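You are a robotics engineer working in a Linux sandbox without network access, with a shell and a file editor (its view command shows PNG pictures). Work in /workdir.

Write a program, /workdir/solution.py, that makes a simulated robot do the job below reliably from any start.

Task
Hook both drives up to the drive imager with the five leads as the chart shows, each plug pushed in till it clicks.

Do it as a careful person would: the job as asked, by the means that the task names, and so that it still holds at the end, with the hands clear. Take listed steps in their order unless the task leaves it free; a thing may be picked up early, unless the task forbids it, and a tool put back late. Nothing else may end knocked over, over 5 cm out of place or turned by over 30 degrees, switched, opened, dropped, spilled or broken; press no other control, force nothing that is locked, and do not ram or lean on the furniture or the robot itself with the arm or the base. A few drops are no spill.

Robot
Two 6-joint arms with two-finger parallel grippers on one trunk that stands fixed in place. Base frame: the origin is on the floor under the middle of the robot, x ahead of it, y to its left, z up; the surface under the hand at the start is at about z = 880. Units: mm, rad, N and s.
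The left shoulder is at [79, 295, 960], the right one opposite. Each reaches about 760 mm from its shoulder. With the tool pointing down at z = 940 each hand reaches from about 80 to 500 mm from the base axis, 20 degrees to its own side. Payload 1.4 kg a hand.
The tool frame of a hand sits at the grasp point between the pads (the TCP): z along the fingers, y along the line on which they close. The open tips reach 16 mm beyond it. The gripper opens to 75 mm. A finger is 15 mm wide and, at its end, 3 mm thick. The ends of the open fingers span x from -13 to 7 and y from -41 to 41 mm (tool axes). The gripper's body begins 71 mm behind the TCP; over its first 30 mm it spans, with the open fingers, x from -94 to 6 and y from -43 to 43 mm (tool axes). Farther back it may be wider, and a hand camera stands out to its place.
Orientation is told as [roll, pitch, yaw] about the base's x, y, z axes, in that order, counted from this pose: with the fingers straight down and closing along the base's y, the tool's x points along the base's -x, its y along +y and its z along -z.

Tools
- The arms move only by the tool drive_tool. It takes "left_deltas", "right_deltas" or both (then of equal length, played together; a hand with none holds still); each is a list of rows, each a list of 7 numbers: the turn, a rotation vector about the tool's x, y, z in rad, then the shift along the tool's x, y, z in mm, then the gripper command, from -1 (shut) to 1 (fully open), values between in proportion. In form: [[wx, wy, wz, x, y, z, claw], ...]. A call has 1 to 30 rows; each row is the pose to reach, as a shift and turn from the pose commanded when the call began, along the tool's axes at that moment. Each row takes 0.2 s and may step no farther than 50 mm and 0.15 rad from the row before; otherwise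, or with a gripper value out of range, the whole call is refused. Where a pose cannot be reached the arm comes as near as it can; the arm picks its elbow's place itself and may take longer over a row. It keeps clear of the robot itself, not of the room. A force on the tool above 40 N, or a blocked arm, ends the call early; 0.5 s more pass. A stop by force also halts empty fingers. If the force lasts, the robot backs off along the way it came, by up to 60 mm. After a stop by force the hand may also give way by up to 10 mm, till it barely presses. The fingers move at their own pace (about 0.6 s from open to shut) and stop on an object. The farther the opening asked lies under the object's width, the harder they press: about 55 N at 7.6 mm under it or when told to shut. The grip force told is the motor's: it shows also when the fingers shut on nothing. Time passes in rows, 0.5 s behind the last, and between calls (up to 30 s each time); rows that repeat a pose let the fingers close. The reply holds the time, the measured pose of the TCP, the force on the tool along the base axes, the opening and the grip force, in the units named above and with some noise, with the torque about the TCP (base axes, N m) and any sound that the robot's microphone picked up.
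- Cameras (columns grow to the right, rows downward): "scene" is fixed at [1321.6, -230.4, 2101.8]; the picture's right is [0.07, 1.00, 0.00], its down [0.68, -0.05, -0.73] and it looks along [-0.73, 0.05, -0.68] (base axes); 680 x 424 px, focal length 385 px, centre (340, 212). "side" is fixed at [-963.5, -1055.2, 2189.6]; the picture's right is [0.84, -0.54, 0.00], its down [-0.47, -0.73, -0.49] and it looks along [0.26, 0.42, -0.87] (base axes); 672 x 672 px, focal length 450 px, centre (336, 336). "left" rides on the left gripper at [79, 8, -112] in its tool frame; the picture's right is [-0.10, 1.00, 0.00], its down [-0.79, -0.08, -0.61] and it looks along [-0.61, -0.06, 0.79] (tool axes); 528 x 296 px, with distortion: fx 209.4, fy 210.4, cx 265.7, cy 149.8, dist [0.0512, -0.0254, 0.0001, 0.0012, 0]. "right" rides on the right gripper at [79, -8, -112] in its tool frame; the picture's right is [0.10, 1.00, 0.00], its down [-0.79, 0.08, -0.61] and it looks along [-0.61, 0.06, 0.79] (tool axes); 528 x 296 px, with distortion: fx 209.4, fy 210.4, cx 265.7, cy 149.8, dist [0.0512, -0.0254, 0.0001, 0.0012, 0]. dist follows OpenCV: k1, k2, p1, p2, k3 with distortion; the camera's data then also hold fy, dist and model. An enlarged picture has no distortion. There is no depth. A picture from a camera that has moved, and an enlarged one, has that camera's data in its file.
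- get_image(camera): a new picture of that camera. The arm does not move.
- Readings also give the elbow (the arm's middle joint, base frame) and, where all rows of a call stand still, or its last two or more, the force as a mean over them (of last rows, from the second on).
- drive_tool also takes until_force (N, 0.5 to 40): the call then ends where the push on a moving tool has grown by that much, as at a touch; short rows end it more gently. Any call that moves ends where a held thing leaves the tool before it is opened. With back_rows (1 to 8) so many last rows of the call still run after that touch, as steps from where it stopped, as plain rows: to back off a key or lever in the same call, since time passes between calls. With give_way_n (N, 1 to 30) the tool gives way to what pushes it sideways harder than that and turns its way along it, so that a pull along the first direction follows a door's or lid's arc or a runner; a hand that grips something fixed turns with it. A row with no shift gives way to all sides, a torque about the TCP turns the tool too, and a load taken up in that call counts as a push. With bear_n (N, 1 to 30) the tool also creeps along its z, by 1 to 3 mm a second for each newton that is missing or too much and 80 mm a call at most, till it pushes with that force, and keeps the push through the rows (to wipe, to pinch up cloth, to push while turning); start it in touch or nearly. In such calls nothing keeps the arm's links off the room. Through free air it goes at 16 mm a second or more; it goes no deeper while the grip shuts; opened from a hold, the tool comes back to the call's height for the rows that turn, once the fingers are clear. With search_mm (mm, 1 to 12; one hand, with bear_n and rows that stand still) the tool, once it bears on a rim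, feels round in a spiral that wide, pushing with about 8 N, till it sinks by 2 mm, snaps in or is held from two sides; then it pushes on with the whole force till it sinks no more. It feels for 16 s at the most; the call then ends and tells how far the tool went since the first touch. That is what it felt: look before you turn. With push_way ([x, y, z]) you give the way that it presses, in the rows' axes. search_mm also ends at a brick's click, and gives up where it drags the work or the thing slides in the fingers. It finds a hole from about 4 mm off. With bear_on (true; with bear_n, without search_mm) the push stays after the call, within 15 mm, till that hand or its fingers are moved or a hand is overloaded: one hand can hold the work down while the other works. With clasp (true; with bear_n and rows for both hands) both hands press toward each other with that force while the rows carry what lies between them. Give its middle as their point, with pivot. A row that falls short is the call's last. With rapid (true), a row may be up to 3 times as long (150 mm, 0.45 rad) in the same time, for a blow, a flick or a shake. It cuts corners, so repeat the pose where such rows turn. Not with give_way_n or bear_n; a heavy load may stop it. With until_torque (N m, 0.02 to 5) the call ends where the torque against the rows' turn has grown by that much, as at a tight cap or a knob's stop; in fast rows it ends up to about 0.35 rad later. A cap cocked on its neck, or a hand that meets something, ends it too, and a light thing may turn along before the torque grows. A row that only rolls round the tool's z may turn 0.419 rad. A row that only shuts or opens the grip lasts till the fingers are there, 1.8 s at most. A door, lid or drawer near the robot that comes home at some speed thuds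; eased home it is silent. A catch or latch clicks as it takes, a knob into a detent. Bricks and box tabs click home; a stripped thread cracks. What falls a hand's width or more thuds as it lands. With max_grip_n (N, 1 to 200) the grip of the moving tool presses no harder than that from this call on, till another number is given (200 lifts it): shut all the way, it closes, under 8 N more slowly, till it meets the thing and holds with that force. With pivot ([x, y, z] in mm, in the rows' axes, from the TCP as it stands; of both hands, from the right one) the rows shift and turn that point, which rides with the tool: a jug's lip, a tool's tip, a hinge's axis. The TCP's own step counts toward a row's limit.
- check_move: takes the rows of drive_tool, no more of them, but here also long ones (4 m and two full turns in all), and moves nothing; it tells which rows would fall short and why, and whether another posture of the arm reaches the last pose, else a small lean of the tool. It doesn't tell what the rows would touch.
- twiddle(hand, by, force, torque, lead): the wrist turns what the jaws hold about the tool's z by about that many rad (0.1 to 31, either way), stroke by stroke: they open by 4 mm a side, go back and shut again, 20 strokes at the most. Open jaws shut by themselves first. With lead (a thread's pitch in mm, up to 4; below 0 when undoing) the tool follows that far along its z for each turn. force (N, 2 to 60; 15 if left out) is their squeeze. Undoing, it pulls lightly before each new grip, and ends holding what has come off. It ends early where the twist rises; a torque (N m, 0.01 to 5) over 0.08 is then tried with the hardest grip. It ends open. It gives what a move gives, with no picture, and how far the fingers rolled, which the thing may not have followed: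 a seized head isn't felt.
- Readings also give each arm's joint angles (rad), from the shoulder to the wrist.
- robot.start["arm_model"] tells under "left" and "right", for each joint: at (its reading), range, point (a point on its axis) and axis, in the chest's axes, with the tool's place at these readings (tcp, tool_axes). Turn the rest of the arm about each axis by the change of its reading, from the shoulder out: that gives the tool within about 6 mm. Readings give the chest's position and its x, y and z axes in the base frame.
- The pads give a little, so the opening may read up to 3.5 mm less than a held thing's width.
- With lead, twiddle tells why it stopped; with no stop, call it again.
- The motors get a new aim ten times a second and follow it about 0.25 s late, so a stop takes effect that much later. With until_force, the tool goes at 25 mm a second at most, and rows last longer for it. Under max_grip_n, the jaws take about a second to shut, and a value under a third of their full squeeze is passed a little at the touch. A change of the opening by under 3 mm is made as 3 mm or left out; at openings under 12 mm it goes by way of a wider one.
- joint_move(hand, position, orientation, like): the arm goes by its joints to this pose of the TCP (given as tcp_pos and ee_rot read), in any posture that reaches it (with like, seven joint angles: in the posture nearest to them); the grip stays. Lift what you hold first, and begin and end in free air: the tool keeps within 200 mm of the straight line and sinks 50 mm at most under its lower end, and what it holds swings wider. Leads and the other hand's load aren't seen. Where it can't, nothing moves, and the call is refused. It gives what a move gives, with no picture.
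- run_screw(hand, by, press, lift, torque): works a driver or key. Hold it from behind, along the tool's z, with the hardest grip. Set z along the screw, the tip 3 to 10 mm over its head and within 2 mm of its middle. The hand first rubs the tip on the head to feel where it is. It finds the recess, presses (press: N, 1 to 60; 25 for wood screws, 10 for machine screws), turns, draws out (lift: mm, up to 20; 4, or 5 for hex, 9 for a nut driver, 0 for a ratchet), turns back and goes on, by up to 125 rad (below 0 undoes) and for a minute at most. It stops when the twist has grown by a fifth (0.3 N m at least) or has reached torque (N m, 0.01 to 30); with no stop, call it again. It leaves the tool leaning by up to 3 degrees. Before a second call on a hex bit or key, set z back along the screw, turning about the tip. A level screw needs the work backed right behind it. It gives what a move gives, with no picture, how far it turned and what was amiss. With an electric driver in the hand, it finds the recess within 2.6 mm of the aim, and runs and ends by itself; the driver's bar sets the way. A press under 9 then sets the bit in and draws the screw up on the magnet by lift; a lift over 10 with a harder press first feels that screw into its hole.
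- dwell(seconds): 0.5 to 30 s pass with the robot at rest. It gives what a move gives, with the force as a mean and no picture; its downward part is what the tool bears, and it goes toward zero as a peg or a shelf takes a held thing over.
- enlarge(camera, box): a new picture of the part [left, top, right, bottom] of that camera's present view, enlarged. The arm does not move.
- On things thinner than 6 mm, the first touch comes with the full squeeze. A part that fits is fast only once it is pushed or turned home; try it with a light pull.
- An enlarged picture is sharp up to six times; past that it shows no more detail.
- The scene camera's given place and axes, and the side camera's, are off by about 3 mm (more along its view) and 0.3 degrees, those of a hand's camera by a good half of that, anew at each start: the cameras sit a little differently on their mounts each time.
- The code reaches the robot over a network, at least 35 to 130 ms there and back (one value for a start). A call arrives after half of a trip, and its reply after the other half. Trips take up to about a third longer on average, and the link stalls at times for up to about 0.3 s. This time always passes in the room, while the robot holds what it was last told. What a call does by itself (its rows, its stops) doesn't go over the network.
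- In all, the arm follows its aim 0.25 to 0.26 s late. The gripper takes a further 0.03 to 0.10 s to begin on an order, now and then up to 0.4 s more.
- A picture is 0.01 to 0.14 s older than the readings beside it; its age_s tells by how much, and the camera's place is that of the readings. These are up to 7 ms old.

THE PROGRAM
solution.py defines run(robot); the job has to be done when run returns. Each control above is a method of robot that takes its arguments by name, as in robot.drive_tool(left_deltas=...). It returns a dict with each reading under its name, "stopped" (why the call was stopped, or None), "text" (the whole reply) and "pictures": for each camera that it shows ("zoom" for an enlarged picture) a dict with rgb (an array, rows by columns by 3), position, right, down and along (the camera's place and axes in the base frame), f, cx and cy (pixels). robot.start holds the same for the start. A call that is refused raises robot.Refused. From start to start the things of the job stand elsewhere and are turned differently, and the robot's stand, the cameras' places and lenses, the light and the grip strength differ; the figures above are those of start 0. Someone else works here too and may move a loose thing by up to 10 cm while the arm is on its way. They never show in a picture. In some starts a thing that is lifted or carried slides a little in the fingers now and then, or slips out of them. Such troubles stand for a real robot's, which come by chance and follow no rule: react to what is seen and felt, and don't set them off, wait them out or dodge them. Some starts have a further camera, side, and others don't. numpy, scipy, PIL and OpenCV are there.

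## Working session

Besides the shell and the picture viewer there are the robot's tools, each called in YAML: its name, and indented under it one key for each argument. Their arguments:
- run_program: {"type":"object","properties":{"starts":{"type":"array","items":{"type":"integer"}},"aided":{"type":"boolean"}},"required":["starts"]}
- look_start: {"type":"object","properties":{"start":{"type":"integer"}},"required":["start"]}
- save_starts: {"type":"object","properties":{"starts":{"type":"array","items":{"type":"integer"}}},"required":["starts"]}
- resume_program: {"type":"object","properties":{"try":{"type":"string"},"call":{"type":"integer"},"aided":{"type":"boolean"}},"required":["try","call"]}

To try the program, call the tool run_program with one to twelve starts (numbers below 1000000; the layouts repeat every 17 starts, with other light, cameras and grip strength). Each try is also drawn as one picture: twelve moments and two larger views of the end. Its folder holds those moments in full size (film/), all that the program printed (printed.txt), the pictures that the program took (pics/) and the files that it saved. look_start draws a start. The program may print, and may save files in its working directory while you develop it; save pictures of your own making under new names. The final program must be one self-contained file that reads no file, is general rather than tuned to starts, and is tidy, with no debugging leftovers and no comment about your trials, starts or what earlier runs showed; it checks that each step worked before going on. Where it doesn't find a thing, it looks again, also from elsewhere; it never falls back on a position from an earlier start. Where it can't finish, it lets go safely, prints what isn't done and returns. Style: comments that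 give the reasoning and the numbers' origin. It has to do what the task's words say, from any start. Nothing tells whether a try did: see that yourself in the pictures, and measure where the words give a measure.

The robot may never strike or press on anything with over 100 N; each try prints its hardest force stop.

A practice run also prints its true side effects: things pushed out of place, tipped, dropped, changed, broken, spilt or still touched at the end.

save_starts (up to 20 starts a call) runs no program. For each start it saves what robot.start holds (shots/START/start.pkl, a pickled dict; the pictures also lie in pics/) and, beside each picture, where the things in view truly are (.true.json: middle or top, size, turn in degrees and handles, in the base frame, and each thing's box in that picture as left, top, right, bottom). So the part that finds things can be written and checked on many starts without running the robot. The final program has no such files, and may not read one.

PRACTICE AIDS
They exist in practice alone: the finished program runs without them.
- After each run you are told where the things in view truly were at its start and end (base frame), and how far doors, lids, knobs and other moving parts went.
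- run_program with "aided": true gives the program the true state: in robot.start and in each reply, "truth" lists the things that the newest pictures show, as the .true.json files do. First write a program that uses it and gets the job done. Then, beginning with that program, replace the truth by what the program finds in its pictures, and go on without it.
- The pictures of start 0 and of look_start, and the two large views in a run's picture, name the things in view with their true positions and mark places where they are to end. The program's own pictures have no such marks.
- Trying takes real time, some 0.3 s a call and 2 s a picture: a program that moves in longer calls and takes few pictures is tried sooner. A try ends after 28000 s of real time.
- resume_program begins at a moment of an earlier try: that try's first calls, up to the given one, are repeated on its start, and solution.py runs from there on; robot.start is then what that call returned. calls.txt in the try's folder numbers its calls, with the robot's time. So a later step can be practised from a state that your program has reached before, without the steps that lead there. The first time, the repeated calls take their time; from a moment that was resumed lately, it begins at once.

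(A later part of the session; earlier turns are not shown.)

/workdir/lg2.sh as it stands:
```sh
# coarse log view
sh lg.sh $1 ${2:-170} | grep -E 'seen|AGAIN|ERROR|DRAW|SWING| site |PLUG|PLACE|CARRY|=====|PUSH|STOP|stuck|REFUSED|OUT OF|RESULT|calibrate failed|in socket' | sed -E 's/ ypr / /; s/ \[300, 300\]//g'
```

```bash
cd /workdir; cat src/e_job.py
```

```text
# ---------------------------------------------------------------- the job

# The chart's five leads, each with its left socket first. A cord that is in stands out as an arch,
# under which no loose plug may slide. So the leads overlap in turn from the middle outward, and
# each one waits on the outer side of those before it.
CHART = [("green", "source serial", "imager source serial"),
         ("red", "source data", "imager source data"),
         ("yellow", "source power", "imager source power"),
         ("yellow", "imager target power", "target power"),
         ("blue", "imager target data", "target data")]
SPAN = 175.0          # a plug that lies farther to the side of its fellow is drawn along by the stiff cord
MOST_SPAN = 390.0     # and that far at most, so that it is drawn a cord's length and no more
TIME_LIMIT = 3600.0   # s: six minutes a plug, after which trying on would only do harm
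CARRY_COST = 150.0    # what one more carry counts as in choosing where to lay a lead


class Link:
    """A line of the chart."""

    def __init__(self, colour, *names):
        self.colour, self.kind, self.names = colour, KIND[colour], names
        self.sockets = [SOCKETS[name] for name in names]
        self.state = dict.fromkeys(self.sockets, "empty")          # or "part way", or "home"
        self.clicked = set()                                       # sockets whose plug was heard to click
        self.middle = np.mean(self.sockets)
        self.zone = self.sockets[1] - 25, self.sockets[0] + 25     # what its cord takes up once it is in
        self.sites = []                                            # where its lead has been laid down
        self.carries = 0                                           # how often that has been tried
        self.misses = 0                                            # tries in a row that got no plug in
        self.rolls = (1, -1)                                       # the ways to roll a plug flat, the next first

    @property
    def open(self):
        return [y for y in self.sockets if self.state[y] == "empty"]

    @property
    def anchor(self):
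        """The socket that has its plug, while the other is open."""
        return next(y for y in self.sockets if y not in self.open)

    def overlap(self, low, high):
        return max(0, min(high, self.zone[1]) - max(low, self.zone[0]))

    def leaves_clear(self, socket, y, others):
        """Whether a plug that lies at y stays clear of these links' cords when its fellow goes into this socket."""
        ends, half = socket + np.clip(y - socket, -SPAN, SPAN), WIDTH[self.kind] / 2
        return not any(other.overlap(ends - half, ends + half) for other in others)


class Job:
    """Chooses, from a fresh plan of the bench each time, the next step toward the chart's hook-up."""

    def __init__(self, robot):
        self.arms = [Arm(robot, "left"), Arm(robot, "right")]
        self.links = [Link(*line) for line in CHART]
        self.plan, self.loose = None, []
        self.avoid = []                 # places where a grip on a cord, or putting a plug down, has been tried

    def seated(self, but=None):
        """The corners of the plugs that are in their sockets."""
        return [plug_solid(seat_of(y), link.kind, 1.5)
                for link in self.links for y in link.sockets if y not in link.open and y != but]

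    def arm_for(self, y):
        return self.arms[0 if y > 0 else 1]

    def use(self, arm):
        """Park every arm but this one."""
        for other in self.arms:
            if other is not arm:
                other.park()
        return arm

    def look_at(self, *patches):
        """Add these patches to the plan, and find in it the leads that are still wanted."""
        for x, y in patches:
            self.use(self.arm_for(y)).look_over(self.plan, x, y)
        colours = {link.colour for link in self.links if link.open}
        self.loose = [lead for colour in sorted(colours) for lead in self.plan.loose(colour)]
        show(self)  #dbg

    def lead_for(self, link):
        """The loose lead that serves this link: of its colour, and nearer to it than to the other such link."""
        def distance(lead, to):
            if len(to.open) == 1:
                return lead.gap_to((BOOT_X, to.anchor)) + 200 * len(lead.plugs) - 400
            return np.hypot(lead.middle[0], lead.middle[1] - to.middle)

        rivals = [other for other in self.links if other.colour == link.colour and other.open]
        leads = [lead for lead in self.loose if lead.colour == link.colour]
        if len(leads) < len(rivals):
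            leads = [lead for lead in leads if min(rivals, key=lambda to: distance(lead, to)) is link]
        return min(leads, key=lambda lead: distance(lead, link), default=None)

    def survey(self, link):
        """Look till the link's lead is found: in front of the devices, then beside and behind them."""
        side = np.sign(link.middle)
        self.plan = Plan(self.seated())
        for count, patches in enumerate([
                [(-130, -200 * side), (-130, 200 * side)], [(130, 350 * side)], [(-60, 400 * side), (-130, 30 * side)],
                [(130, -350 * side)], [(-60, -400 * side), (170, 250 * side), (170, -250 * side)]]):
            self.look_at(*patches)
            lead = self.lead_for(link)
            if lead and (count >= 2 or len(lead.plugs) == 2 and len(lead.cords[0]) * STRIDE > 200):
                return lead
        return None

    def survey_loose_end(self, link):
        """Look for a lead's second plug; if none shows, go by the cord that leaves its first."""
        self.plan = Plan(self.seated())
        for patches in ([(-130, link.middle)], [(-130, link.anchor - 170), (-130, link.anchor + 170)]):
            self.look_at(*patches)
            lead = self.lead_for(link)
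            if lead and np.hypot(*lead.middle - (BOOT_X, link.anchor)) < CORD_LENGTH + 30:
                return lead
        self.plan = Plan(self.seated())
        self.look_at((-130, link.anchor))
        return self.plan.trailing(link.colour, seat_of(link.anchor))

    def uppermost(self, lead):
        """The loose lead that lies on this one, or on that in turn; this one if none does."""
        for _ in range(2):
            lead = next((other for other in self.loose if other is not lead and self.plan.lies_on(other, lead)), lead)
        return lead

    def link_for(self, lead, serving):
        """The link that a loose lead is meant for, while this one is being served."""
        if lead is self.lead_for(serving):
            return serving
        links = [link for link in self.links if link.colour == lead.colour and link.open]
        return min(links, key=lambda link: (link is serving, abs(link.middle - lead.middle[1])))

    def sites(self, lead, serving, waiting):
        """The places along the bench's front for this lead, the best first: each with how bad it is,
        and the loose leads that lie there. waiting holds the leads that wait for this one to be
        moved, each with the place that it is meant for."""
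        link = self.link_for(lead, serving)
        before = [other for other in self.links if other is not link and (
            other is serving or len(other.open) < 2 or self.links.index(other) < self.links.index(link))]
        # A lead that has been laid twice and is still in the way is hardly worth laying again.
        moves = {other: max(0, len(self.link_for(other, serving).sites) - 1) for other in self.loose}
        sites = []
        for y in np.arange(UPSTAND_Y + 110, 430, 6):
            spans = [way * (y - socket) + LAID_HALF for socket, way in zip(link.sockets, (-1, 1))
                     if way * (y - socket) > 0 and link.leaves_clear(socket, y + way * LAID_HALF, before)]
            span = min(spans, default=np.inf)
            cost = 0.1 * abs(y - link.middle) + (0.3 * max(0, span - SPAN) if span < MOST_SPAN - 15 else 2 * CARRY_COST)
            cost += 8 * sum(other.overlap(y - LAID_HALF - 20, y + LAID_HALF + 20) for other in before)
            cost += 8 * sum(max(0, 2 * LAID_HALF + 50 - abs(y - place)) for _, place in waiting)
            cost += 40 * sum(abs(y - place) < 10 for place in link.sites)
            strands = [(x, y + side * LAID_HALF) for x in range(-230, -20, 15) for side in (-1, -0.3, 0.3, 1)]
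            gaps = {other: other.gap_to(strands).min() for other in self.loose if other is not lead}
            there = [other for other, gap in gaps.items() if gap < 18]
            cost += sum(min(0.4 * max(0, 36 - gap) ** 2, CARRY_COST) for gap in gaps.values())
            cost += 40 * sum(moves[other] for other in there)
            if not any(other in there for other, _ in waiting):
                sites.append((cost, y, there))
        return sorted(sites, key=lambda site: site[0])

    def move_lead(self, lead, serving, waiting=()):
        """Carry a lead toward its sockets, or out of the way of the link that is being served; if its
        best place is taken, carry the lead that lies there instead. False if nothing can be carried."""
        sites, options = self.sites(lead, serving, waiting), []
        for grip in [grip for arm in self.arms for grip in cord_grips(arm, lead, self.plan, self.avoid)]:
            chosen = []
            for cost, y, there in sites:
                if len(chosen) < 4 and all(abs(y - other) > 50 for other in chosen):
                    path = grip.lay_path(y)
                    if all(grip.arm.slack(T) > -0.02 and lean_of(T) < 0.75 for T in path):
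                        chosen.append(y)
                        options.append((cost + grip.cost + 40 * lean_of(path[1]), grip, y, there))
        barred = set()
        for cost, grip, y, there in sorted(options, key=lambda option: option[0]):
            if grip in barred or barred.intersection(there):
                continue
            if there:
                log(" site", y, "for", lead.colour, "taken by", there[0].colour, round(cost))  #dbg
                if self.move_lead(there[0], serving, (*waiting, (lead, y))):
                    return True
                barred.add(there[0])
            elif not self.use(grip.arm).free_of_itself(shift(z=130) @ grip.tool, grip.tool):
                barred.add(grip)
            elif grip.arm.free_of_itself(*grip.lay_path(y)):
                log("CARRY", lead.colour, lead.middle, "by", grip.arm.side, "at", grip.point, "longer", grip.longer, "lean", round(lean_of(grip.tool), 2), "to", y, "cost", round(grip.cost), round(cost))  #dbg
                link = self.link_for(lead, serving)
                link.carries += 1
                if carry(lead, grip, y, self.plan):
                    link.sites.append(y)
                else:
                    log("  CARRY FAILED")  #dbg
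                    self.avoid.append(grip.point)
                return True
        log("NO CARRY", lead.colour, lead.middle, len(options))  #dbg
        return False

    def shift_loose_end(self, link, lead):
        """Move a lead's loose end by its cord: low along the bench if it may lie under a cord, its own
        included, else through the air to the open side. False if the cord can't be taken."""
        home, heights = link.anchor, self.plan.heights()
        covered = lead.plugs and not self.has_room(link, lead.plugs[0], self.plan.clearance(lead))
        options = []
        for grip in [grip for arm in self.arms for grip in cord_grips(arm, lead, self.plan, self.avoid, along=60)]:
            path = grip.draw_path()
            if np.linalg.norm(path[0][:2, 3] - grip.tool[:2, 3]) > 20:
                options.append((grip.cost + (-400 if covered or lead.crossed else 400), grip, path))
            for bend in () if covered else (2.2, -2.2, 1.8, -1.8):
                clear = link.leaves_clear(home, home + SPAN * np.sign(bend), self.arches(link))
                cost = 200 * (not clear) + 40 * abs(bend + grip.way) + 100 * (2.2 - abs(bend))
                path = grip.swing_path(home, bend)
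                if abs(bend + grip.way + grip.arm.turn_between(grip.tool, path[-1])) < np.pi:
                    options.append((grip.cost + cost, grip, path))
        for _, grip, path in sorted(options, key=lambda option: option[0]):
            if (all(grip.arm.slack(T) > -0.02 and keeps_clear(heights, T, 30) for T in path)
                    and self.use(grip.arm).free_of_itself(shift(z=130) @ grip.tool, grip.tool, *path)):
                log("DRAW" if len(path) == 1 else "SWING", lead.colour, grip.arm.side, grip.point, grip.along, pstr(path[-1]))  #dbg
                draw(lead, grip, path, self.plan)
                self.avoid.append(grip.point)
                return True
        log("NO DRAW", len(options))  #dbg
        return False

    def way_in(self, link, plug, y, heights):
        """An arm and a tilt with which this plug can go straight into the socket at y, if any. Only
        in the bench's front half may the robot's own body be in the way."""
        arms = sorted(self.arms, key=lambda arm: arm is not self.arm_for(y + plug[1, 3]))
        for arm, tilt in () if on_its_side(plug) else itertools.product(arms, TILTS):
            tool = plug_grip(plug, tilt)
            if (can_take(arm, tool, WIDTH[link.kind], heights) and arm.slack(plug_grip(seat_of(y), tilt)) > 0.05
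                    and (plug[0, 3] > -125 or self.use(arm).free_of_itself(shift(z=100) @ tool, tool))):
                return arm, tilt
        return None

    def arches(self, link):
        """The other links that have a plug in."""
        return [other for other in self.links if other is not link and len(other.open) < 2]

    def has_room(self, link, plug, clearance):
        """Whether no other cord runs over this plug or where the fingers go."""
        half = WIDTH[link.kind] / 2
        return read_plan(clearance, apply(plug, block((-18, -8, 2), (-half - 3, 0, half + 3), (0,)))).min() > 4

    def first_plug(self, link, lead):
        """Which plug of a loose lead can go straight into which socket, if any, and by which arm and tilt."""
        heights = self.plan.heights()
        plugs = sorted(lead.plugs, key=lambda plug: -plug[1, 3])
        if len(plugs) < 2 or not all(abs(roll_of(plug)) < 0.5 and abs(heading(plug)) < 0.9 for plug in plugs):
            return None
        clearance, options = self.plan.clearance(lead), []
        for first, other, y, way in ((*plugs, link.open[0], -1), (*plugs[::-1], link.open[1], 1)):
            # The plug that stays must end neither under the first one nor among other cords.
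            span = way * (other[1, 3] - y)
            if (32 < span < MOST_SPAN and other[0, 3] < -30 and self.has_room(link, first, clearance)
                    and link.leaves_clear(y, other[1, 3], self.arches(link))):
                way_in = self.way_in(link, first, y, heights)
                if way_in:
                    cost = span + 100 * (way_in[0] is not self.arm_for(link.middle))
                    options.append((cost + CARRY_COST * len(self.in_the_way(link, lead, y)), first, y, *way_in))
        return min(options, key=lambda option: option[0])[1:] if options else None

    def any_plug(self, link, lead):
        """For a lead that has one plug in, or can't be laid anew: any plug that can go into an open socket,
        with that socket, the arm and the tilt. Two loose plugs keep their sides, or the cord would cross."""
        plugs = sorted(lead.plugs, key=lambda plug: -plug[1, 3])
        pairs = zip(plugs, link.open) if len(plugs) == len(link.open) else itertools.product(plugs, link.open)
        for plug, y in sorted(pairs, key=lambda pair: abs(pair[0][1, 3] - pair[1])):
            way_in = self.way_in(link, plug, y, self.plan.heights())
            if way_in:
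                return plug, y, *way_in
        return None

    def in_the_way(self, link, lead, y):
        """The other loose leads that lie before this link's sockets, or between its lead and the one at y."""
        ys = [*link.zone, y, *(plug[1, 3] for plug in lead.plugs)]
        return [other for other in self.loose if other is not lead and other.lies_in((-170, 0), (min(ys), max(ys)))]

    def move_plug(self, link, lead, places):
        """Put a lead's one loose plug down at the first of these places that is free and in reach."""
        plug, heights, clearance = lead.plugs[0], self.plan.heights(), self.plan.clearance(lead)
        width, bent = across(plug, link.kind), [*ways_along(lead.cords[0]), wrap(heading(plug) + np.pi)][0]
        grips = [(arm, tilt, reverse) for reverse in (False, True) for tilt in (0.3, 0.55, 0.0) for arm in self.arms
                 if can_take(arm, plug_grip(plug, tilt, reverse), width, heights)]
        for place in places:
            room = read_plan(clearance, apply(place, [(-20, 0, 0), (0, 0, 0), (20, 0, 0)])).min()
            if room < WIDTH[link.kind] / 2 + 14 or place[1, 3] < UPSTAND_Y + 90:
                continue
            for (arm, *grip), roll in itertools.product(grips, link.rolls if on_its_side(plug) else (0,)):
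                # A plug on its side is rolled by 55 degrees, past where it topples, and let go 14 mm up.
                rolled = shift(z=14 * abs(roll)) @ place @ pose(turn("x", 0.96 * roll))
                tool = rolled @ inv(place) @ plug_grip(place, *grip)
                # Turned the wrong way round, the plug would leave a full twist in the cord and spring away.
                wound = bent + arm.turn_between(plug_grip(plug, *grip), tool) - wrap(heading(place) + np.pi)
                if not can_take(arm, tool, width, heights) or abs(wound) > max(np.pi, 2 * abs(bent) - np.pi):
                    continue
                if not self.use(arm).free_of_itself(shift(z=100) @ plug_grip(plug, *grip), plug_grip(plug, *grip)):
                    grips = [other for other in grips if other != (arm, *grip)]
                elif arm.free_of_itself(shift(z=70) @ tool, tool, *withdrawal(tool)):
                    log("PLACE", link.colour, pstr(plug), "to", pstr(place), arm.side, grip, roll)  #dbg
                    link.misses += 1
                    link.rolls = (-roll, roll) if roll else link.rolls      # a twisted cord allows only one way
                    if take_plug(arm, link.colour, plug, self.plan, *grip) is not None:
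                        set_down(arm, width, tool)
                        self.avoid.append(place[:2, 3])
                    return True
            if not grips:
                break
        log("NO PLACE", pstr(plug), len(grips))  #dbg
        return False

    def place_plug(self, link, lead):
        """Put a lead's second plug where, and as, it can be taken for its socket."""
        plug, heights, home, places = lead.plugs[0], self.plan.heights(), link.anchor, []
        choices = range(-190, -55, 20), range(60, 200, 18), (0.1, 0.5, 0.9, 1.3), (1, -1)
        for x, aside, yaw, side in itertools.product(*choices):
            place = lying(x, home + side * aside, side * yaw, link.kind)
            clear = x < -165 or link.leaves_clear(home, place[1, 3], self.arches(link))
            if clear and np.hypot(x - BOOT_X, aside) < SPAN + 35:
                # It stays best where its cord would leave it: 105 mm out, a span aside, turned outward.
                strain = 0.5 * abs(x + 105) + abs(aside - SPAN) + 60 * abs(yaw - 0.9)
                tried = sum(np.linalg.norm(place[:2, 3] - spot) < 25 for spot in self.avoid)
                places.append((strain + 0.3 * np.linalg.norm((place - plug)[:2, 3]) + 60 * tried, place))
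        places.sort(key=lambda place: place[0])
        usable = (place for _, place in places if self.way_in(link, place, link.open[0], heights))
        return self.move_plug(link, lead, usable)

    def plug_in(self, link, plug, y, arm, tilt):
        """Take this plug and push it into the socket at y; if it doesn't go in, put it back."""
        log("PLUG", link.colour, pstr(plug), "to", y, arm.side, "tilt", tilt)  #dbg
        link.misses += 1
        held = take_plug(self.use(arm), link.colour, plug, self.plan, tilt)
        if held is None:
            return
        taken, insertion = arm.tool(), Insertion(arm, link.colour, held, y, self.seated())
        if insertion.run():
            log("  PUSH OK")  #dbg
            link.state[y], link.misses = "home", 0
            link.clicked.add(y)
            let_go(arm, WIDTH[link.kind])
        elif insertion.stuck:
            log("  PUSH FAILED True")  #dbg
            # Let go, it straightens itself in the socket.
            link.state[y] = "part way"
            let_go(arm, WIDTH[link.kind])
            self.make_sure(link, y)
        else:
            log("  PUSH FAILED False")  #dbg
            set_down(arm, WIDTH[link.kind], taken)

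    def stands_out(self, link, y):
        """How far the plug in this socket stands out of its seat: inf if none is there, None if the
        socket can't be made out. Unless it is plainly home, it is seen from a second place, and
        from a third if those two disagree."""
        seen, hidden = [], self.seated() + [plug_solid(seat_of(y), link.kind, 3)]
        for back in (75, 115, 50, 95):
            view = view_of_sockets(self.use(self.arm_for(y)), y, hidden, back)
            if view:
                seen.append(in_socket(view, link.colour, y))
                if seen[0] < HOME / 2 or len(seen) == 2 and np.isclose(*seen, atol=0.5) or len(seen) == 3:
                    break
        return np.median([out for out in seen if out < np.inf] or seen) if seen else None

    def make_sure(self, link, y):
        """See whether the plug is home in this socket, and push it on if it may be only part way in."""
        for pushes in range(3):
            out = self.stands_out(link, y)
            if out is None:
                return
            limit = HOME_IF_CLICKED if pushes and y in link.clicked else HOME
            link.state[y] = "home" if out < limit else "part way" if out < np.inf else "empty"
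            if out > HOME_IF_CLICKED:
                link.clicked.discard(y)
            if link.state[y] != "part way" or pushes == 2:
                return
            log("AGAIN", link.colour, y, out)  #dbg
            # One that has clicked won't click again, and a stop by force would back the hand off, plug and all.
            forces = PUSHES[:2] if y in link.clicked else PUSHES
            if push_again(self.arm_for(y), link.colour, y, out, self.seated(but=y), forces):
                link.clicked.add(y)

    def first_end(self, link, stubborn):
        """One step toward getting a lead's first plug in. False if there is nothing to try."""
        lead = self.survey(link)
        if lead is None:
            return False
        step = self.first_plug(link, lead)
        # With one plug in, a lead can't fall off the bench: so one that carries badly goes in as it lies.
        if not step and lead.middle[0] < -30 and (lead.hangs or link.carries >= 4):
            step = self.any_plug(link, lead)
        in_the_way = self.in_the_way(link, lead, step[1]) if step else []
        on_top = self.uppermost(lead)
        for other in [on_top] * (on_top is not lead) + [lead] * (stubborn or not step) + in_the_way:
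            if self.move_lead(self.uppermost(other), link):
                return True
        step = step or self.any_plug(link, lead)
        if step:
            self.plug_in(link, *step)
        return bool(step)

    def second_end(self, link, stubborn):
        """One step toward getting a lead's second plug in. False if there is nothing to try."""
        lead = self.survey_loose_end(link)
        if lead is None:
            return False
        if not lead.plugs:
            return self.shift_loose_end(link, lead)
        covered = not self.has_room(link, lead.plugs[0], self.plan.clearance(lead))
        if (stubborn or covered) and self.shift_loose_end(link, lead):
            return True
        step = self.any_plug(link, lead)
        if step:
            self.plug_in(link, *step)
            return True
        return self.place_plug(link, lead) or self.shift_loose_end(link, lead)

    def attempt(self, step, *arguments):
        """A step that breaks off on an error puts down what it holds and counts as one to try again."""
        try:
            return step(*arguments)
        except Exception as error:
            log("ERROR", traceback.format_exc())  #dbg
            print(f"Had to break off {step.__name__}: {error!r}")
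            for arm in self.arms:
                if arm.opening == 0:
                    here = arm.tool()
                    set_down(arm, WIDTH["power"], pose(here[:3, :3], (-90, here[1, 3], 20)))
            return True

    def orient(self):
        for arm in self.arms:
            if not arm.oriented:
                self.use(arm).find_devices()

    def connect(self, link):
        """Work on a link till both its plugs are in. Every step begins with a fresh look, so what has
        slipped or been moved is simply found again. A plug that fails twice is laid down anew."""
        for _ in range(16):
            if not link.open or max(arm.reply["clock"] for arm in self.arms) > TIME_LIMIT:
                return
            stubborn, link.misses = link.misses >= 2, link.misses if link.misses < 2 else 0
            if not self.attempt(self.first_end if len(link.open) == 2 else self.second_end, link, stubborn):
                return

    def undone(self):
        return [(link, name, link.state[y]) for link in self.links for name, y in zip(link.names, link.sockets)
                if link.state[y] != "home"]

    def do(self):
        """Connect all links and then see that every plug is still home; go over it up to twice more."""
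        for _ in range(3):
            self.attempt(self.orient)
            if all(arm.oriented for arm in self.arms):
                for link in self.links:
                    log("=====", link.names)  #dbg
                    self.connect(link)
                for y, link in sorted((y, link) for link in self.links for y in link.sockets):
                    self.attempt(self.make_sure, link, y)
            if not self.undone():
                return


def run(robot):
    """Do the job and end with both hands open and parked."""
    robot = Rec(robot)  #dbg
    job = Job(robot)
    job.use(None)
    job.do()
    job.use(None)
    log("RESULT", job.undone())  #dbg
    for link, name, state in job.undone():
        how = "not" if state == "empty" else "only part way"
        print(f"Not done: the {link.colour} lead is {how} in the {name} socket.")
    if not job.undone():
        print("All ten plugs are home.")
```

```bash
cd /workdir; sed -n 185,560p src/d_skill.py
```

```text
            break
        arm.move(opening=22, hold=4)
        arm.move(shift(z=rise) @ tools[0], speed=0.3)
        arm.move(opening=0, hold=6)
        state(arm, "   higher")  #dbg
    lifted = holds_cord(arm) and arm.move(shift(z=12) @ arm.tool(), speed=0.3, hold=0)
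    arm.catch_up()
    return lifted and holds_cord(arm)


def release_cord(arm):
    arm.move(opening=30, hold=3)
    here = arm.tool()
    arm.travel(shift(z=max(0, 130 - here[2, 3])) @ here, max_grip_n=FULL_SQUEEZE)


def lies_well(arm, colour, longer):
    """Whether a strip of 14 mm at the front edge shows none of the cord (60 square mm) that the hand has
    laid down, and whether a lead that is held near its middle lies as a U: with two strands across a line
    behind where the plug of its shorter end should be."""
    def seen(xs, half):
        uv = view.project(block(xs, arm.tool()[1, 3] + np.arange(-half, half), (CORD_RADIUS,)))
        return (view.inside(uv) & (sample(found, uv) > 0.5)).reshape(len(xs), -1)

    view, uneven = arm.look(), longer - CORD_LENGTH / 2
    found = view.maps[colour] * (1 - arm.hidden_by_hand(view))
    strands = ndimage.label(seen(np.arange(-2, 3) - 120 - 1.1 * uneven, 100).any(0))[1]
    log("   strands", strands, "uneven", uneven, "over the edge", seen(np.arange(-256, -242), 130).sum())  #dbg
    return (strands >= 2 or uneven > 30) and seen(np.arange(-256, -242), 130).sum() < 30


def carry(lead, grip, y, plan):
    """Lift a lead by its cord till the plugs hang, and lay it down with them facing the devices. A plug
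    that topples the wrong way twists the cord, or goes over the front edge and would draw the lead after
    it: so the lead is lifted again, twice at most, before the fingers open."""
    arm, path = grip.arm, grip.lay_path(y)
    # Rising toward the plugs lifts them from where they lie instead of dragging them.
    over = grip.point + 0.7 * (lead.middle - grip.point) * (lead.middle[0] < LANDING_X + 30)
    top = tool_pose((over[0], max(over[1], UPSTAND_Y + 125), path[0][2, 3]), -arm.sign * np.pi / 2, 0)
    carried = pinch(lead, grip, plan)
    for lift in [[shift(z=25) @ arm.tool(), top]] + [[shift(z=60) @ path[-1]]] * 2:
        carried = carried and arm.move(*lift, *path[:2], speed=0.6, smooth=True, hold=3) and holds_cord(arm)
        arm.catch_up()
        carried = carried and arm.move(*path[2:], speed=0.5)
        state(arm, "   laid")  #dbg
        if not (carried and holds_cord(arm)) or lies_well(arm, lead.colour, grip.longer):
            break
    release_cord(arm)
    return carried


def draw(lead, grip, path, plan):
    """Move a lead's loose end by its cord."""
    if pinch(lead, grip, plan):
        grip.arm.move(*path, speed=0.35)
    release_cord(grip.arm)


# ---------------------------------------------------------------- taking a plug and pushing it home

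NOSE = HALF_BODY + TIP_LENGTH
# How far the fingers lean forward on a plug, the best first: at 0.5 their slanting front edge (see
# PAD) stands upright, clear of the device's top.
TILTS = (0.5, 0.62, 0.38, 0.74, 0.26)
PUSHES = (18, 26, 32, 38, 44)        # N, up to where the robot stops by itself
# A plug that hasn't clicked stops 2 to 3 mm short of its seat, and a picture tells that to about 1 mm.
HOME, HOME_IF_CLICKED = 1.4, 2.2
# A socket takes a plug from 1.3 mm off, and a picture may be as far out: so where the plug stays on
# the rim though it seems to be right, the spots round that are tried.
MOUTH_SPOTS = ((0, 0), (1.2, 0), (-1.2, 0), (0, 1.2), (0, -1.2))
# The joints give like springs (N mm / rad): measured from the lag behind the command under load.
STIFFNESS = np.array([80, 80, 80, 10, 10, 10]) * 1000.0


def roll_of(plug):
    """How far a plug is rolled from lying flat, whichever side is up."""
    return wrap(2 * np.arctan2(plug[2, 1], plug[2, 2])) / 2


def on_its_side(plug):
    """Whether it is rolled by over 55 degrees: the hand can't follow that far and clear the mat."""
    return abs(roll_of(plug)) > 0.96


def across(plug, kind):
    """How wide the plug is between the fingers."""
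    return THICKNESS if on_its_side(plug) else WIDTH[kind]


def plug_grip(plug, tilt, reverse=False):
    """The tool's pose on a plug's rear half, which leaves 6 mm between fingers and device when it
    is home. The fingers end 4.5 mm under its middle: on a flat plug, that is 1 mm above the mat.
    Shutting, they turn it square from 14 degrees; the hand rolls by the rest, and grips less deep for it."""
    pitch = np.clip(-np.arcsin(plug[2, 0]), -0.25, 0.6)
    askew = roll_of(plug) - on_its_side(plug) * np.sign(roll_of(plug)) * np.pi / 2
    roll = askew - np.clip(askew, -0.25, 0.25)
    return (pose(turn("ZYX", [heading(plug), pitch, roll]), plug[:3, 3])
            @ tool_pose((-7, 0, 4 * abs(roll) - 4.5 + 15 * np.cos(tilt) + 7 * np.sin(tilt)), reverse * np.pi, tilt))


def seat_of(y):
    """The pose of a plug that is home in the socket at y."""
    return shift(-HALF_BODY, y, SOCKET_Z)


def plug_solid(plug, kind, margin):
    half = np.array([-1, 1])
    return apply(plug, block((-HALF_BODY - BOOT_LENGTH - margin, NOSE + margin),
                             half * (WIDTH[kind] / 2 + margin), half * (THICKNESS / 2 + margin)))


def can_take(arm, tool, width, heights):
    return arm.slack(tool) > 0 and keeps_clear(heights, tool, width + 10)


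def in_hand(arm, view, colour, held):
    """The plug's pose in the tool's frame, found anew from this guess; None if it isn't there."""
    tool = view.camera @ inv(arm.camera_on_tool())
    best = (None, 0.0)
    for turned, reach in ((0, 2), (0, 5), (0.3, 5), (-0.3, 5)):
        guess = tool @ held @ pose(turn("y", turned))
        spread = np.diag((np.array([0.02, 0.04, 0.02, 0.7, 0.4, 0.7]) * reach) ** 2)
        best = max(best, fit_plug(view, colour, guess, spread, reach), key=lambda fit: fit[1])
        if best[1] > 0.75:
            break
    if best[1] > 0.55:      # the first fit is held back by the guess
        best = fit_plug(view, colour, best[0], np.diag(np.array([0.04, 0.08, 0.04, 2, 1, 2]) ** 2), 1.5)
    log("    in hand", pstr(inv(tool) @ best[0]), round(best[1], 2))  #dbg
    return inv(tool) @ best[0] if best[1] > 0.55 else None


def shut_on(arm, width):
    """Tells whether the fingers hold something this wide; if not, they open again. The pads give
    by about 1 mm, and a cord pinched along with a plug would add 3."""
    arm.move(opening=0, hold=3, max_grip_n=FULL_SQUEEZE)
    state(arm, "   shut")  #dbg
    if -2.6 < arm.get("width") - width < 0.6:
        return True
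    arm.move(opening=width + 10, hold=2)
    return False


def take_plug(arm, colour, plug, plan, *grip):
    """Pick a plug off the bench with this grip. Gives its pose in the tool's frame, or None."""
    width = across(plug, KIND[colour])
    tool = plug_grip(plug, *grip)
    if not arm.travel(shift(z=100) @ tool, shift(z=28) @ tool, opening=width + 22):
        return None
    # It may have been moved since the last look.
    arm.calibrate([arm.look()], plan.seated)
    found, share = plug_at(arm.look(plug[:3, 3], 100), colour, plug[:3, 3], heading(plug) + np.linspace(-0.3, 0.3, 5))
    log("   hover", found is not None and pstr(found), share)  #dbg
    if share > 0.55 and across(found, KIND[colour]) == width and abs(wrap(heading(found) - heading(plug))) < 0.4:
        tool = plug_grip(found, *grip)
        if keeps_clear(plan.heights(), tool, width + 8):
            arm.opening = width + 10
            short = arm.touch_down(tool, beyond=1)
            state(arm, "   down")  #dbg
            held = inv(arm.tool()) @ found
            # On a plug the fingers would stop 10 mm short; a rolled hand's lower finger meets the mat early.
            if short < 5.5 + 4 * abs(tool[2, 1]) and shut_on(arm, width):
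                # The pads centre it and turn it square to themselves.
                square = np.sign(held[1, :3]) * (np.abs(held[1, :3]) == np.abs(held[1, :3]).max())
                held[:3, :3] = held[:3, :3] @ Rotation.align_vectors([held[1, :3]], [square])[0].as_matrix()
                held[1, 3] = 0
                return held
    arm.travel(shift(z=100) @ tool)
    return None


def pressing(arm, plug, held, force):
    """The command (as a reading) that keeps the held plug in this pose while it presses on with a
    force: the joints are sent as far beyond their places as their springs give under it."""
    q = arm.joints_for(plug @ inv(held))[0]
    read = forward(arm.sign, q) @ held
    torques = jacobian(arm.sign, q, apply(read, (NOSE, 0, 0)))[3:].T @ read[:3, 0] * force
    return forward(arm.sign, q + torques / STIFFNESS)


class Insertion:
    """Brings a held plug to the socket at y and pushes it home."""

    def __init__(self, arm, colour, held, y, seated):
        self.arm, self.colour, self.held, self.y, self.seated = arm, colour, held, y, seated
        self.aim = arm.aim
        self.miss = None
        self.stuck = False           # whether the socket holds the plug, though it hasn't clicked

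    def goal(self, depth):
        return shift(depth - TIP_LENGTH, *self.aim) @ seat_of(self.y)

    def tool_at(self, depth):
        return self.goal(depth) @ inv(self.held)

    def depth(self):
        return apply(self.arm.tool() @ self.held, (NOSE, 0, 0))[0]

    def press(self, *forces):
        return [pressing(self.arm, self.goal(2), self.held, force) for force in forces]

    def sight(self):
        """See plug and socket from where the hand is; False if either isn't recognised. The plug's
        distance from the camera is unsure by 2 mm, so the miss is where the ray to its tip meets the device."""
        arm, mouth = self.arm, np.array([0, self.y, SOCKET_Z])
        close = arm.look(mouth - (10, 0, 0), 170)
        held = in_hand(arm, close, self.colour, self.held)
        if held is None:
            return False
        in_camera = inv(arm.camera_on_tool()) @ held
        # The fingers and the plugs hide much of a drive, so the imager has to be in view as well.
        wide = arm.look(mouth * (1, 0.75, 1), 360)
        if not arm.calibrate([wide, close], self.seated + [plug_solid(close.camera @ in_camera, KIND[self.colour], 2)]):
            return False
        self.held = arm.camera_on_tool() @ in_camera
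        tip = apply(close.camera @ in_camera, (NOSE, 0, 0))
        ray = tip - close.camera[:3, 3]
        self.miss = (tip - ray * (tip[0] - 0.7) / ray[0] - mouth)[1:]
        log("    tip", pstr(shift(*-mouth) @ close.camera @ in_camera @ shift(NOSE)), "miss", self.miss, "aim", self.aim, "tcp", arm.get("tcp_pos"))  #dbg
        return True

    def well_held(self):
        """Whether the plug, which may slide or turn in the fingers, can still go home without
        the fingers' meeting the device, or the hand camera's meeting the cords."""
        tool = self.tool_at(TIP_LENGTH)
        points = apply(tool, hand_points(WIDTH[KIND[self.colour]]))
        return lean_of(tool) < 1.0 and points[points[:, 2] < IMAGER_TOP, 0].max(initial=-99) < -0.5

    def push(self, force):
        """Tells whether the plug clicked. The push is kept under a second, after which the robot takes
        itself for blocked, and a rapid row allows for 12 N."""
        ramp = list(np.linspace(8, force, 1 + int(np.ceil((force - 8) / 12))))
        self.arm.drive(self.press(*ramp, *ramp[::-1], 4), rapid=True)
        log("   push", force, self.arm.reply.get("heard"), round(self.depth(), 1), self.arm.get("wrist_force"))  #dbg
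        return "snap" in str(self.arm.reply.get("heard"))

    def push_home(self, forces=PUSHES):
        """Ever firmer pushes; tells whether the plug clicked."""
        for force in forces:
            if self.push(force):
                # It may click 2 mm before its seat. With the arm's give, a seated one reads 6.5 to 10 mm deep.
                self.push(PUSHES[0])
                if self.depth() < 6.7:
                    self.push(PUSHES[1])
                return True
            # A plug that has got no deeper is on the rim, where a firmer push would turn it.
            if self.depth() < 1.2 and not (self.sight() and self.depth() > 1.2):
                break
        return False

    def back_off(self):
        """Draw the plug back gently; False if the socket holds it."""
        if self.arm.move(self.tool_at(-22), speed=0.6) and self.depth() < -6:
            return self.arm.move(self.tool_at(-13), speed=0.6)
        self.stuck = self.depth() > -6
        log("   stuck", self.depth())  #dbg
        return False

    def run(self):
        """Tells whether the plug is home."""
        arm, here = self.arm, self.arm.tool()
        # The cord is drawn along well before the plugs that are in, and over their cords.
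        over = shift(z=36) @ self.tool_at(-16)
        rise = shift(np.clip(-45 - here[0, 3], -20, 0), 0, 22) @ here
        arm.travel(rise, speed=0.6, hold=0)
        if not arm.move(shift(z=over[2, 3] - rise[2, 3]) @ rise, shift(-20) @ over, over, self.tool_at(-13), speed=0.6):
            return False
        spots = list(MOUTH_SPOTS)
        for _ in range(8):
            if not (self.sight() and self.well_held()):
                return False
            # One unbroken run: started anew, the joints stick and jump. It ends leaning on with 4 N.
            rows = arm.rows_between(arm.true_from(arm.told), self.tool_at(-12), 0.5)
            arm.drive(rows + [arm.read_for(self.tool_at(d)) for d in (-9, -6, -3, 0, 2)] + self.press(1, 2.5, 4, 4))
            if self.sight():
                miss = self.miss
                if self.depth() > -2.5 and min(np.abs(miss).max(), np.abs(miss - spots[0]).max()) < 1.4:
                    if self.push_home():
                        arm.aim = (arm.aim + self.aim) / 2
                        return True
                    spots = [spot for spot in spots if np.abs(miss - spot).max() > 0.7] or list(MOUTH_SPOTS)
                self.aim = np.clip(self.aim - 0.7 * np.clip(miss - spots[0], -4, 4), -6, 6)
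            # The joints' friction accounts for 10 mm at most: beyond that, the cord is caught.
            if not self.back_off() or np.abs(self.miss).max() > 10:
                return False
        return False


def withdrawal(tool):
    """Back along the fingers till they are off a plug, and then up."""
    return tool @ shift(z=-22), shift(-10, 0, 55) @ tool @ shift(z=-22)


def let_go(arm, width):
    """Stop pressing, open a little, since other plugs are near, and rise."""
    here = arm.tool()
    arm.move(here, hold=0)
    arm.move(opening=width + 10, hold=3)
    arm.travel(*withdrawal(here), speed=0.6)


def set_down(arm, width, tool):
    """Carry the held plug to where the tool has this pose, put it on the mat and rise."""
    if arm.get("width") > 1:
        here = arm.tool()
        clear = shift(np.clip(-60 - here[0, 3], -25, 0), 0, 0 if here[2, 3] > 40 else 20) @ here
        if arm.travel(clear, shift(z=85 - clear[2, 3]) @ clear, shift(z=70) @ tool, shift(z=25) @ tool, speed=0.6):
            arm.touch_down(shift(z=3) @ tool)
    let_go(arm, width)


def in_socket(view, colour, y):
    """How far the plug in the socket at y stands out of its seat; inf if no plug is there."""
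    spread = np.diag(np.square([0.02, 0.03, 0.03, 3, 0.4, 0.3]))
    plug, share = max((fit_plug(view, colour, shift(-out) @ seat_of(y), spread, 2.5) for out in (0, 3.5)),
                      key=lambda fit: fit[1])
    log("   in socket", colour, y, pstr(inv(seat_of(y)) @ plug), round(share, 2))  #dbg
    return -HALF_BODY - plug[0, 3] if share > 0.45 else np.inf


def view_of_sockets(arm, y, seated, back):
    """A sharp picture from above of the sockets round y, pinned to the devices; None if that fails."""
    arm.travel(tool_pose((-back, y, 190), 0, 0), opening=75)
    views = [arm.look((0, 0.75 * y, SOCKET_Z), 480), arm.look((-10, y, SOCKET_Z), 180)]
    return views[1] if arm.calibrate(views, seated) else None


def push_again(arm, colour, y, out, seated, forces):
    """Take a plug that stands out of its seat by this much, push and let go. Tells whether it clicked."""
    plug, width, clicked = shift(-out) @ seat_of(y), WIDTH[KIND[colour]], False
    tool = plug_grip(plug, TILTS[0])
    if arm.travel(shift(z=70) @ tool, shift(z=28) @ tool, opening=width + 12):
        if arm.touch_down(tool) < 5.5 and shut_on(arm, width):
            held = inv(arm.tool()) @ plug
            held[1, 3] = 0
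            insertion = Insertion(arm, colour, held, y, seated)
            clicked = insertion.sight() and insertion.push_home(forces)
    let_go(arm, width)
    return clicked
```

```bash
cd /workdir; n=$(grep -n "PLUG green" runs/071_start328/printed.txt | head -1 | cut -d: -f1); m=$(grep -n "CARRY green" runs/071_start328/printed.txt | head -1 | cut -d: -f1); sed -n "${n},${m}p" runs/071_start328/printed.txt | grep -v -e "calib" -e RESYNC -e "in hand" | tr -s ' ' | cut -c1-150 | head -110
```

```text
sed: -e expression #1, char 1: unknown command: ','
```

```bash
cd /workdir; grep -h -e "in socket" -e AGAIN runs/071_start330/printed.txt | tr -s ' ' | cut -c1-120; echo; grep -H "in socket" runs/071_*/printed.txt | tr -s ' ' | awk '{print $0}' | grep -E "\[ ?[5-9]\.|0\.[0-6][0-9]?$" | cut -c1-150
```

```text
(no output)
```

```bash
cd /workdir; ls runs/071_start328 | head -30; cat lg3.sh; wc -l runs/071_start328/printed.txt; cat st.py | head -30
```

```text
calls.txt
film
film.png
log.txt
pics
plan020.png
plan051.png
plan079.png
plan084.png
plan094.png
plan126.png
plan211.png
plan216.png
plan226.png
plan295.png
plan325.png
plan352.png
plan385.png
plan408.png
plan440.png
plan479.png
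plan508.png
plan513.png
plan544.png
plan569.png
plan600.png
plan624.png
printed.txt
rec.jsonl
solution.py
# events only; 'seen' lines only for the named colour
sh lg2.sh $1 400 | grep -v 'in socket.*\[-\?0\.[0-9]* ' | awk -v c="${2:-none}" '/ seen /{n=split($0,a,"|"); s=$1; for(i=1;i<=n;i++) if(index(a[i],c)) {sub(/^[0-9]+ seen/,"",a[i]); s=s a[i]}; if(c!="none") print s; next} /PUSH OK/{next} {print}' | sed -E 's/ lean [0-9.]+//; s/stopped in row [0-9]+ //; s/\(the readings.*//; s/\.[0-9]+//g' | cut -c1-${3:-130}
1 runs/071_start328/printed.txt
import sys,glob,re,numpy as np
outs=[]
for run in sorted(glob.glob(f'runs/{sys.argv[1]}_*')):
    L=open(run+'/log.txt').read().split('\n'); s=''; cur=None
    for l in L:
        if l.startswith('PLUG'):
            m=re.match(r'PLUG (\w+).* to (-?[\d.]+) (\w+)',l); s+=f' | {m[1][0]}{int(float(m[2]))}{m[3][0].upper()}'; n=0
        elif l.startswith('    tip'):
            n+=1
            if n%2==0: s+='.'
        elif l.startswith('   push') and 'snap' in l: s+=l.split()[1]
        elif 'PUSH FAILED' in l: s+='X'+('s' if 'True' in l else '')
        elif l.startswith('CARRY'): s+=' | C'+l.split()[1][0]
        elif 'CARRY FAILED' in l: s+='X'
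        elif l.startswith(('DRAW','PLACE','SWING','AGAIN')): s+=' | '+l.split()[0]
        elif 'left the tool' in l: s+='(slip)'
        elif 'passed its limit' in l: s+='(F)'
        elif 'in socket' in l:
            m=re.search(r'\[\s*(-?[\d.]+).*\] ([\d.]+)$',l); outs.append((float(m[1]),float(m[2])))
        elif l.startswith(('RESULT','ERROR')): s+=' '+l
    print(run[5:],s.replace(' | ',' '))
o=np.array(outs); print('out',np.sort(o[:,0])[:14],'max',o[:,0].max(),'share',np.sort(o[:,1])[:8])
```

```bash
cd /workdir; f=runs/071_start328/log.txt; n=$(grep -n "PLUG green" $f | head -1 | cut -d: -f1); m=$(grep -n "CARRY green" $f | head -1 | cut -d: -f1); sed -n "${n},${m}p" $f | grep -v -e "calib" -e RESYNC -e "in hand" | tr -s ' ' | cut -c1-130 | head -100
```

```text
PLUG green [-75.2 6. 11.7] ypr [-13.8 12.7 -5. ] to 3 left tilt 0.5
 cal fit 0.94 [ 0.11 0.2 0.32 1.9 -0.63 0.1 ]
 hover [-68.5 2.9 2.9] ypr [-14.4 4.7 0.1] 0.7029702970297029
 short 3.9 [ 1.13 -0.36] F [0.5 0. 1.7]
 short 3.6 [ 1.23 -0.26] F [-1. -0.2 3.5]
 short 3.0 [ 0.55 -0.85] F [-3.8 3.8 5.7]
 short 3.0 [ 0.85 -0.75] F [-2.1 2.9 6.4]
 short 2.6 [ 0.94 -0.65] F [-3.8 3. 9.1]
134 down left [-73.3 3.8 18.1] [-14.1 -24.1 -0.2] cmd-read [ -1. 1.8 -19.5] dq [ -1 42 14 -51 0 -5] F [-3.8 3. 9.1] M [0.06 0.06 0
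135 shut left [-72.2 3.9 18.1] [-14.1 -24.5 -0.2] cmd-read [ -2.1 1.6 -19.6] dq [ 0 43 9 -42 -4 -2] F [-2.7 2.3 9.3] M [0.08 0.07 
 cal fit 0.9 [-0.01 -0.15 0.35 -0.18 -0.35 -0.66]
 cal fit 0.96 [-0.06 -0.03 0.01 0.14 -0.21 0.16]
 tip [-18.6 -2.3 -6.3] ypr [-2. 25.4 -0.7] miss [ -3.57 -17.14] aim [0. 0.7] tcp [432.5 -42.5 799.7]
 cal fit 0.89 [-0.15 -0.49 0.25 0.04 0.45 -0.52]
 cal fit 0.94 [-0.15 -0. 0.01 0.03 -0.42 0. ]
 tip [7.8 0.4 9.3] ypr [ 0.8 -2.3 -0.8] miss [0.5 9.59] aim [0. 0.7] tcp [449.7 -39.5 803.7]
 cal fit 0.94 [-0.22 -0.2 0.16 0.48 0.43 0.54]
 cal fit 0.95 [-0.13 -0.01 0.01 0.08 -0.41 0.04]
 tip [-13.9 0.2 -0.3] ypr [ 0.2 0.2 -0.5] miss [-0.15 -1.43] aim [-0.35 -2.1 ] tcp [427. -40.6 794.6]
 cal fit 0.91 [-0.15 -0.42 0.05 0.46 0.14 -0.52]
 cal fit 0.93 [-0.13 -0. 0.01 0.03 -0.4 0.02]
 tip [7.9 0.6 5.6] ypr [ 1.3 -2. -0.2] miss [0.63 5.86] aim [-0.35 -2.1 ] tcp [449.8 -39.8 799.9]
 cal fit 0.94 [-0.26 -0.06 0.04 0.35 0.4 0.39]
 cal fit 0.94 [-0.14 -0. 0.01 0.05 -0.42 0.07]
 tip [-13.6 0.4 -3.3] ypr [ 1.8 0.2 -0.4] miss [ 0.18 -4.31] aim [-0.8 -4.9] tcp [427.4 -41. 791.4]
 cal fit 0.93 [-0.13 -0.33 0.01 0.17 0.21 -0.63]
 cal fit 0.98 [-0.15 0.01 0.01 -0.04 -0.44 0.03]
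 tip [ 7.9 -0.7 2.3] ypr [-0.1 -1.9 -0.8] miss [-0.39 2.6 ] aim [-0.8 -4.9] tcp [449.6 -40.4 796.8]
 cal fit 0.93 [-0.18 0.01 0.01 0.15 -0.02 0.68]
 cal fit 0.91 [-0.09 -0. 0.01 0.01 -0.31 0.05]
 tip [-14. -1.1 -4.5] ypr [-0.5 0.4 -1.1] miss [-1.56 -5.59] aim [-0.52 -6. ] tcp [426.8 -41.4 790.8]
 cal fit 0.9 [-0.09 -0.24 -0.04 0.11 -0.14 -0.67]
 cal fit 0.93 [-0.13 0. 0.01 0.01 -0.39 0.03]
 tip [ 7.9 -0.2 3.1] ypr [ 1.3 -2.1 -0.7] miss [-0.18 3.39] aim [-0.52 -6. ] tcp [449.8 -40.7 797.3]
 cal fit 0.92 [-0.14 0.04 0.01 0.48 -0.14 0.49]
 cal fit 0.9 [-0.1 -0. 0.01 0.02 -0.35 0.07]
 tip [-14.4 -0.6 -5. ] ypr [0. 0.1 0.2] miss [-0.93 -6.1 ] aim [-0.39 -6. ] tcp [426.8 -41.6 790.2]
 cal fit 0.91 [-0.08 -0.23 -0.06 -0.05 0.04 -0.74]
 cal fit 0.99 [-0.15 0.01 0.01 -0.02 -0.44 0.05]
 tip [ 7.8 -0.2 1.7] ypr [ 1.3 -1.9 -2.1] miss [-0.1 1.98] aim [-0.39 -6. ] tcp [449.9 -40.5 796.3]
 cal fit 0.94 [-0.14 0.03 -0.01 0.31 -0.04 0.3 ]
 cal fit 0.95 [-0.08 -0. 0. 0.02 -0.31 0.07]
 tip [-13.2 -0.6 -3.2] ypr [0.9 0.1 0.5] miss [-0.91 -4.24] aim [-0.33 -6. ] tcp [427.5 -42.5 792. ]
 cal fit 0.92 [-0.05 -0.26 -0.07 0.13 0.07 -0.56]
 cal fit 0.99 [-0.12 0.01 0. -0.02 -0.32 0.03]
 tip [ 8.5 -0.4 1.9] ypr [ 0.1 -2.2 -0.7] miss [-0.17 2.21] aim [-0.33 -6. ] tcp [449.8 -40. 796.2]
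 cal fit 0.92 [-0.12 0.12 0.01 0.28 -0.12 0.33]
 cal fit 0.95 [-0.13 -0. 0. 0.03 -0.43 0.08]
 tip [-14.4 0.4 -5.7] ypr [ 0.4 0.2 -0.3] miss [ 0.09 -6.89] aim [-0.21 -6. ] tcp [426.3 -41. 789.8]
 cal fit 0.92 [-0.03 -0.17 -0.06 -0.14 0.05 -0.75]
 cal fit 0.97 [-0.08 -0. 0. 0.02 -0.22 0.02]
 tip [ 7.9 -0.8 2.2] ypr [ 0.9 -1.7 -0.9] miss [-0.69 2.6 ] aim [-0.21 -6. ] tcp [450. -40.9 797.3]
 cal fit 0.94 [-0.12 0.11 -0.03 0.15 -0.04 0.21]
 cal fit 0.95 [-0.09 -0.01 0.01 0.03 -0.33 0.06]
 tip [-13.9 -0.8 -4.2] ypr [-0.1 0.2 -1.1] miss [-1.25 -5.26] aim [ 0.27 -6. ] tcp [427. -41.7 791.4]
 cal fit 0.91 [-0.05 -0.18 -0.06 -0.15 0.18 -0.9 ]
 cal fit 0.99 [-0.09 -0.01 0. 0.07 -0.25 0.06]
 tip [ 8. -0. 2.1] ypr [ 1.1 -2.2 -1.6] miss [0.04 2.4 ] aim [ 0.27 -6. ] tcp [449.9 -40.3 796.7]
 PUSH FAILED False
 short 0.9 [0.78 0.15] F [ 1.6 -2.5 -0.2]
 cal fit 0.97 [-0.24 0.07 0.19 -0.1 -0.27 0.04]
 cal fit 0.5 [ 0.33 0.27 0.52 0.78 -0.75 -0.82]
 cal fit 0.97 [ 0.12 0.61 -1.57 -3. -1.25 -3.25]
211 seen blue (-70,-237,0) (-63,-297,1) [300, 300] | green (-75,5,-6) (-79,51,22) [138, 132] | red (-70,303,0) (-81,227,-5) [300, 
 cal fit 0.89 [ 0.32 -0.46 -0.4 -3.54 3.25 -4.05]
216 seen blue (-70,-237,0) (-63,-297,1) [300, 300] | green (-75,5,-6) (-79,51,22) [138, 132] | red (-70,303,0) (-81,227,-5) [300, 
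 cal fit 0.96 [-0.16 -0.53 -0.35 1.64 0.93 0.43]
 cal fit 0.99 [0.18 0.34 0.52 0.76 0.4 1.6 ]
226 seen blue (-70,-237,0) (-63,-297,1) [300, 300] | green (-79,52,23) (-75,5,-5) [126, 120] | red (-82,226,-4) (-71,302,1) [300, 
PLUG green [-75.4 5.3 10.8] ypr [-5.7 17.8 -3.8] to 3 left tilt 0.5
 cal fit 0.97 [ 0.29 0.22 0.51 0.31 -2.55 0.36]
 hover [-75.5 5.4 11. ] ypr [-4.5 16.9 0.1] 0.6276595744680851
 short 1.4 [-0.76 0.69] F [-0.3 -0.1 0.3]
 short -2.5 [-0.05 -0.02] F [-0.4 -0.3 0.3]
231 down left [-78.7 5.7 22. ] [ -4.7 -11.9 -0.4] cmd-read [-0.5 2.8 -3. ] dq [-2 2 9 -5 4 3] F [-0.4 -0.3 0.3] M [ 0. 0.01 -0.01]
232 shut left [-79.1 6.2 21.5] [ -4.5 -12. -0.1] cmd-read [-0.1 2.3 -2.5] dq [-4 3 6 -4 -1 -1] F [ 0. -0.5 0.3] M [-0.02 0.04 -0.0
 cal fit 0.9 [-0.02 0. 0.36 0.33 -0.07 0.15]
 cal fit 0.97 [-0.12 -0.04 0.01 0.17 -0.35 0.2 ]
 tip [-12.2 -2.1 3.3] ypr [-2.8 -1.1 -0.3] miss [-2.88 -2.52] aim [0. 0.7] tcp [431.9 -41.5 795.4]
 cal fit 0.91 [ 0.06 -0.32 0.25 -0.06 -0.78 -0.91]
 cal fit 0.95 [-0.07 -0.01 0.01 0.08 -0.21 0.04]
 tip [ 4.4 -0.2 2.7] ypr [ 0.6 -0.7 1.3] miss [-0.14 4.36] aim [0. 0.7] tcp [449. -40.4 795.9]
 cal fit 0.92 [-0.11 0.1 0.1 0.09 0.2 0.61]
 cal fit 0.94 [-0.04 0. 0.01 -0.04 -0.12 0.16]
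 tip [-9.4 -0.4 -6.3] ypr [-0.1 9. -0. ] miss [ -0.64 -11.46] aim [ 0.1 -2.1] tcp [431. -41.3 794.5]
 cal fit 0.9 [-0.08 -0.23 0.14 -0.35 0.24 -1.01]
 cal fit 0.94 [-0.09 -0. 0.01 0.02 -0.3 0.05]
 tip [8.7 1.3 4.1] ypr [ 2.1 -0.8 -0.4] miss [1.35 6.45] aim [ 0.1 -2.1] tcp [446.4 -39.8 800.3]
 cal fit 0.95 [-0.2 0.08 0.08 -0.05 0.54 0.67]
 cal fit 0.95 [-0.13 -0. 0.02 0.03 -0.43 0.07]
 tip [-13.8 0.3 4.9] ypr [ 2.3 -11.3 -3.7] miss [-0.22 1.11] aim [-0.84 -4.9 ] tcp [423. -41.9 793.9]
 cal fit 0.9 [ 0.2 -0.09 -0. -0.34 -0.53 -0.42]
 cal fit 0.94 [-0.05 -0.02 0.01 0.1 -0.12 0.15]
 tip [ 8.7 -0.6 -0.5] ypr [ 1.7 -1.8 0.4] miss [-0.37 3.17] aim [-0.84 -4.9 ] tcp [448.8 -42.2 794.4]
 cal fit 0.89 [-0.01 0.11 -0. 0.13 0.24 0.53]
 cal fit 0.96 [-0.04 -0.03 0.01 0.17 -0.11 0.14]
 tip [-12.5 -1.8 -2.1] ypr [-0.9 -0. -1. ] miss [-2.63 -8.54] aim [-0.59 -6. ] tcp [426. -42.6 793.3]
 cal fit 0.89 [ 0.15 -0.14 -0. -0.08 -0.27 -0.67]
 cal fit 0.97 [-0.03 -0.02 0. 0.12 -0.13 0.04]
 tip [ 9. -0.7 -0.9] ypr [ 1.3 -1.9 -1.6] miss [-0.48 2.82] aim [-0.59 -6. ] tcp [448.5 -42.2 793.8]
```

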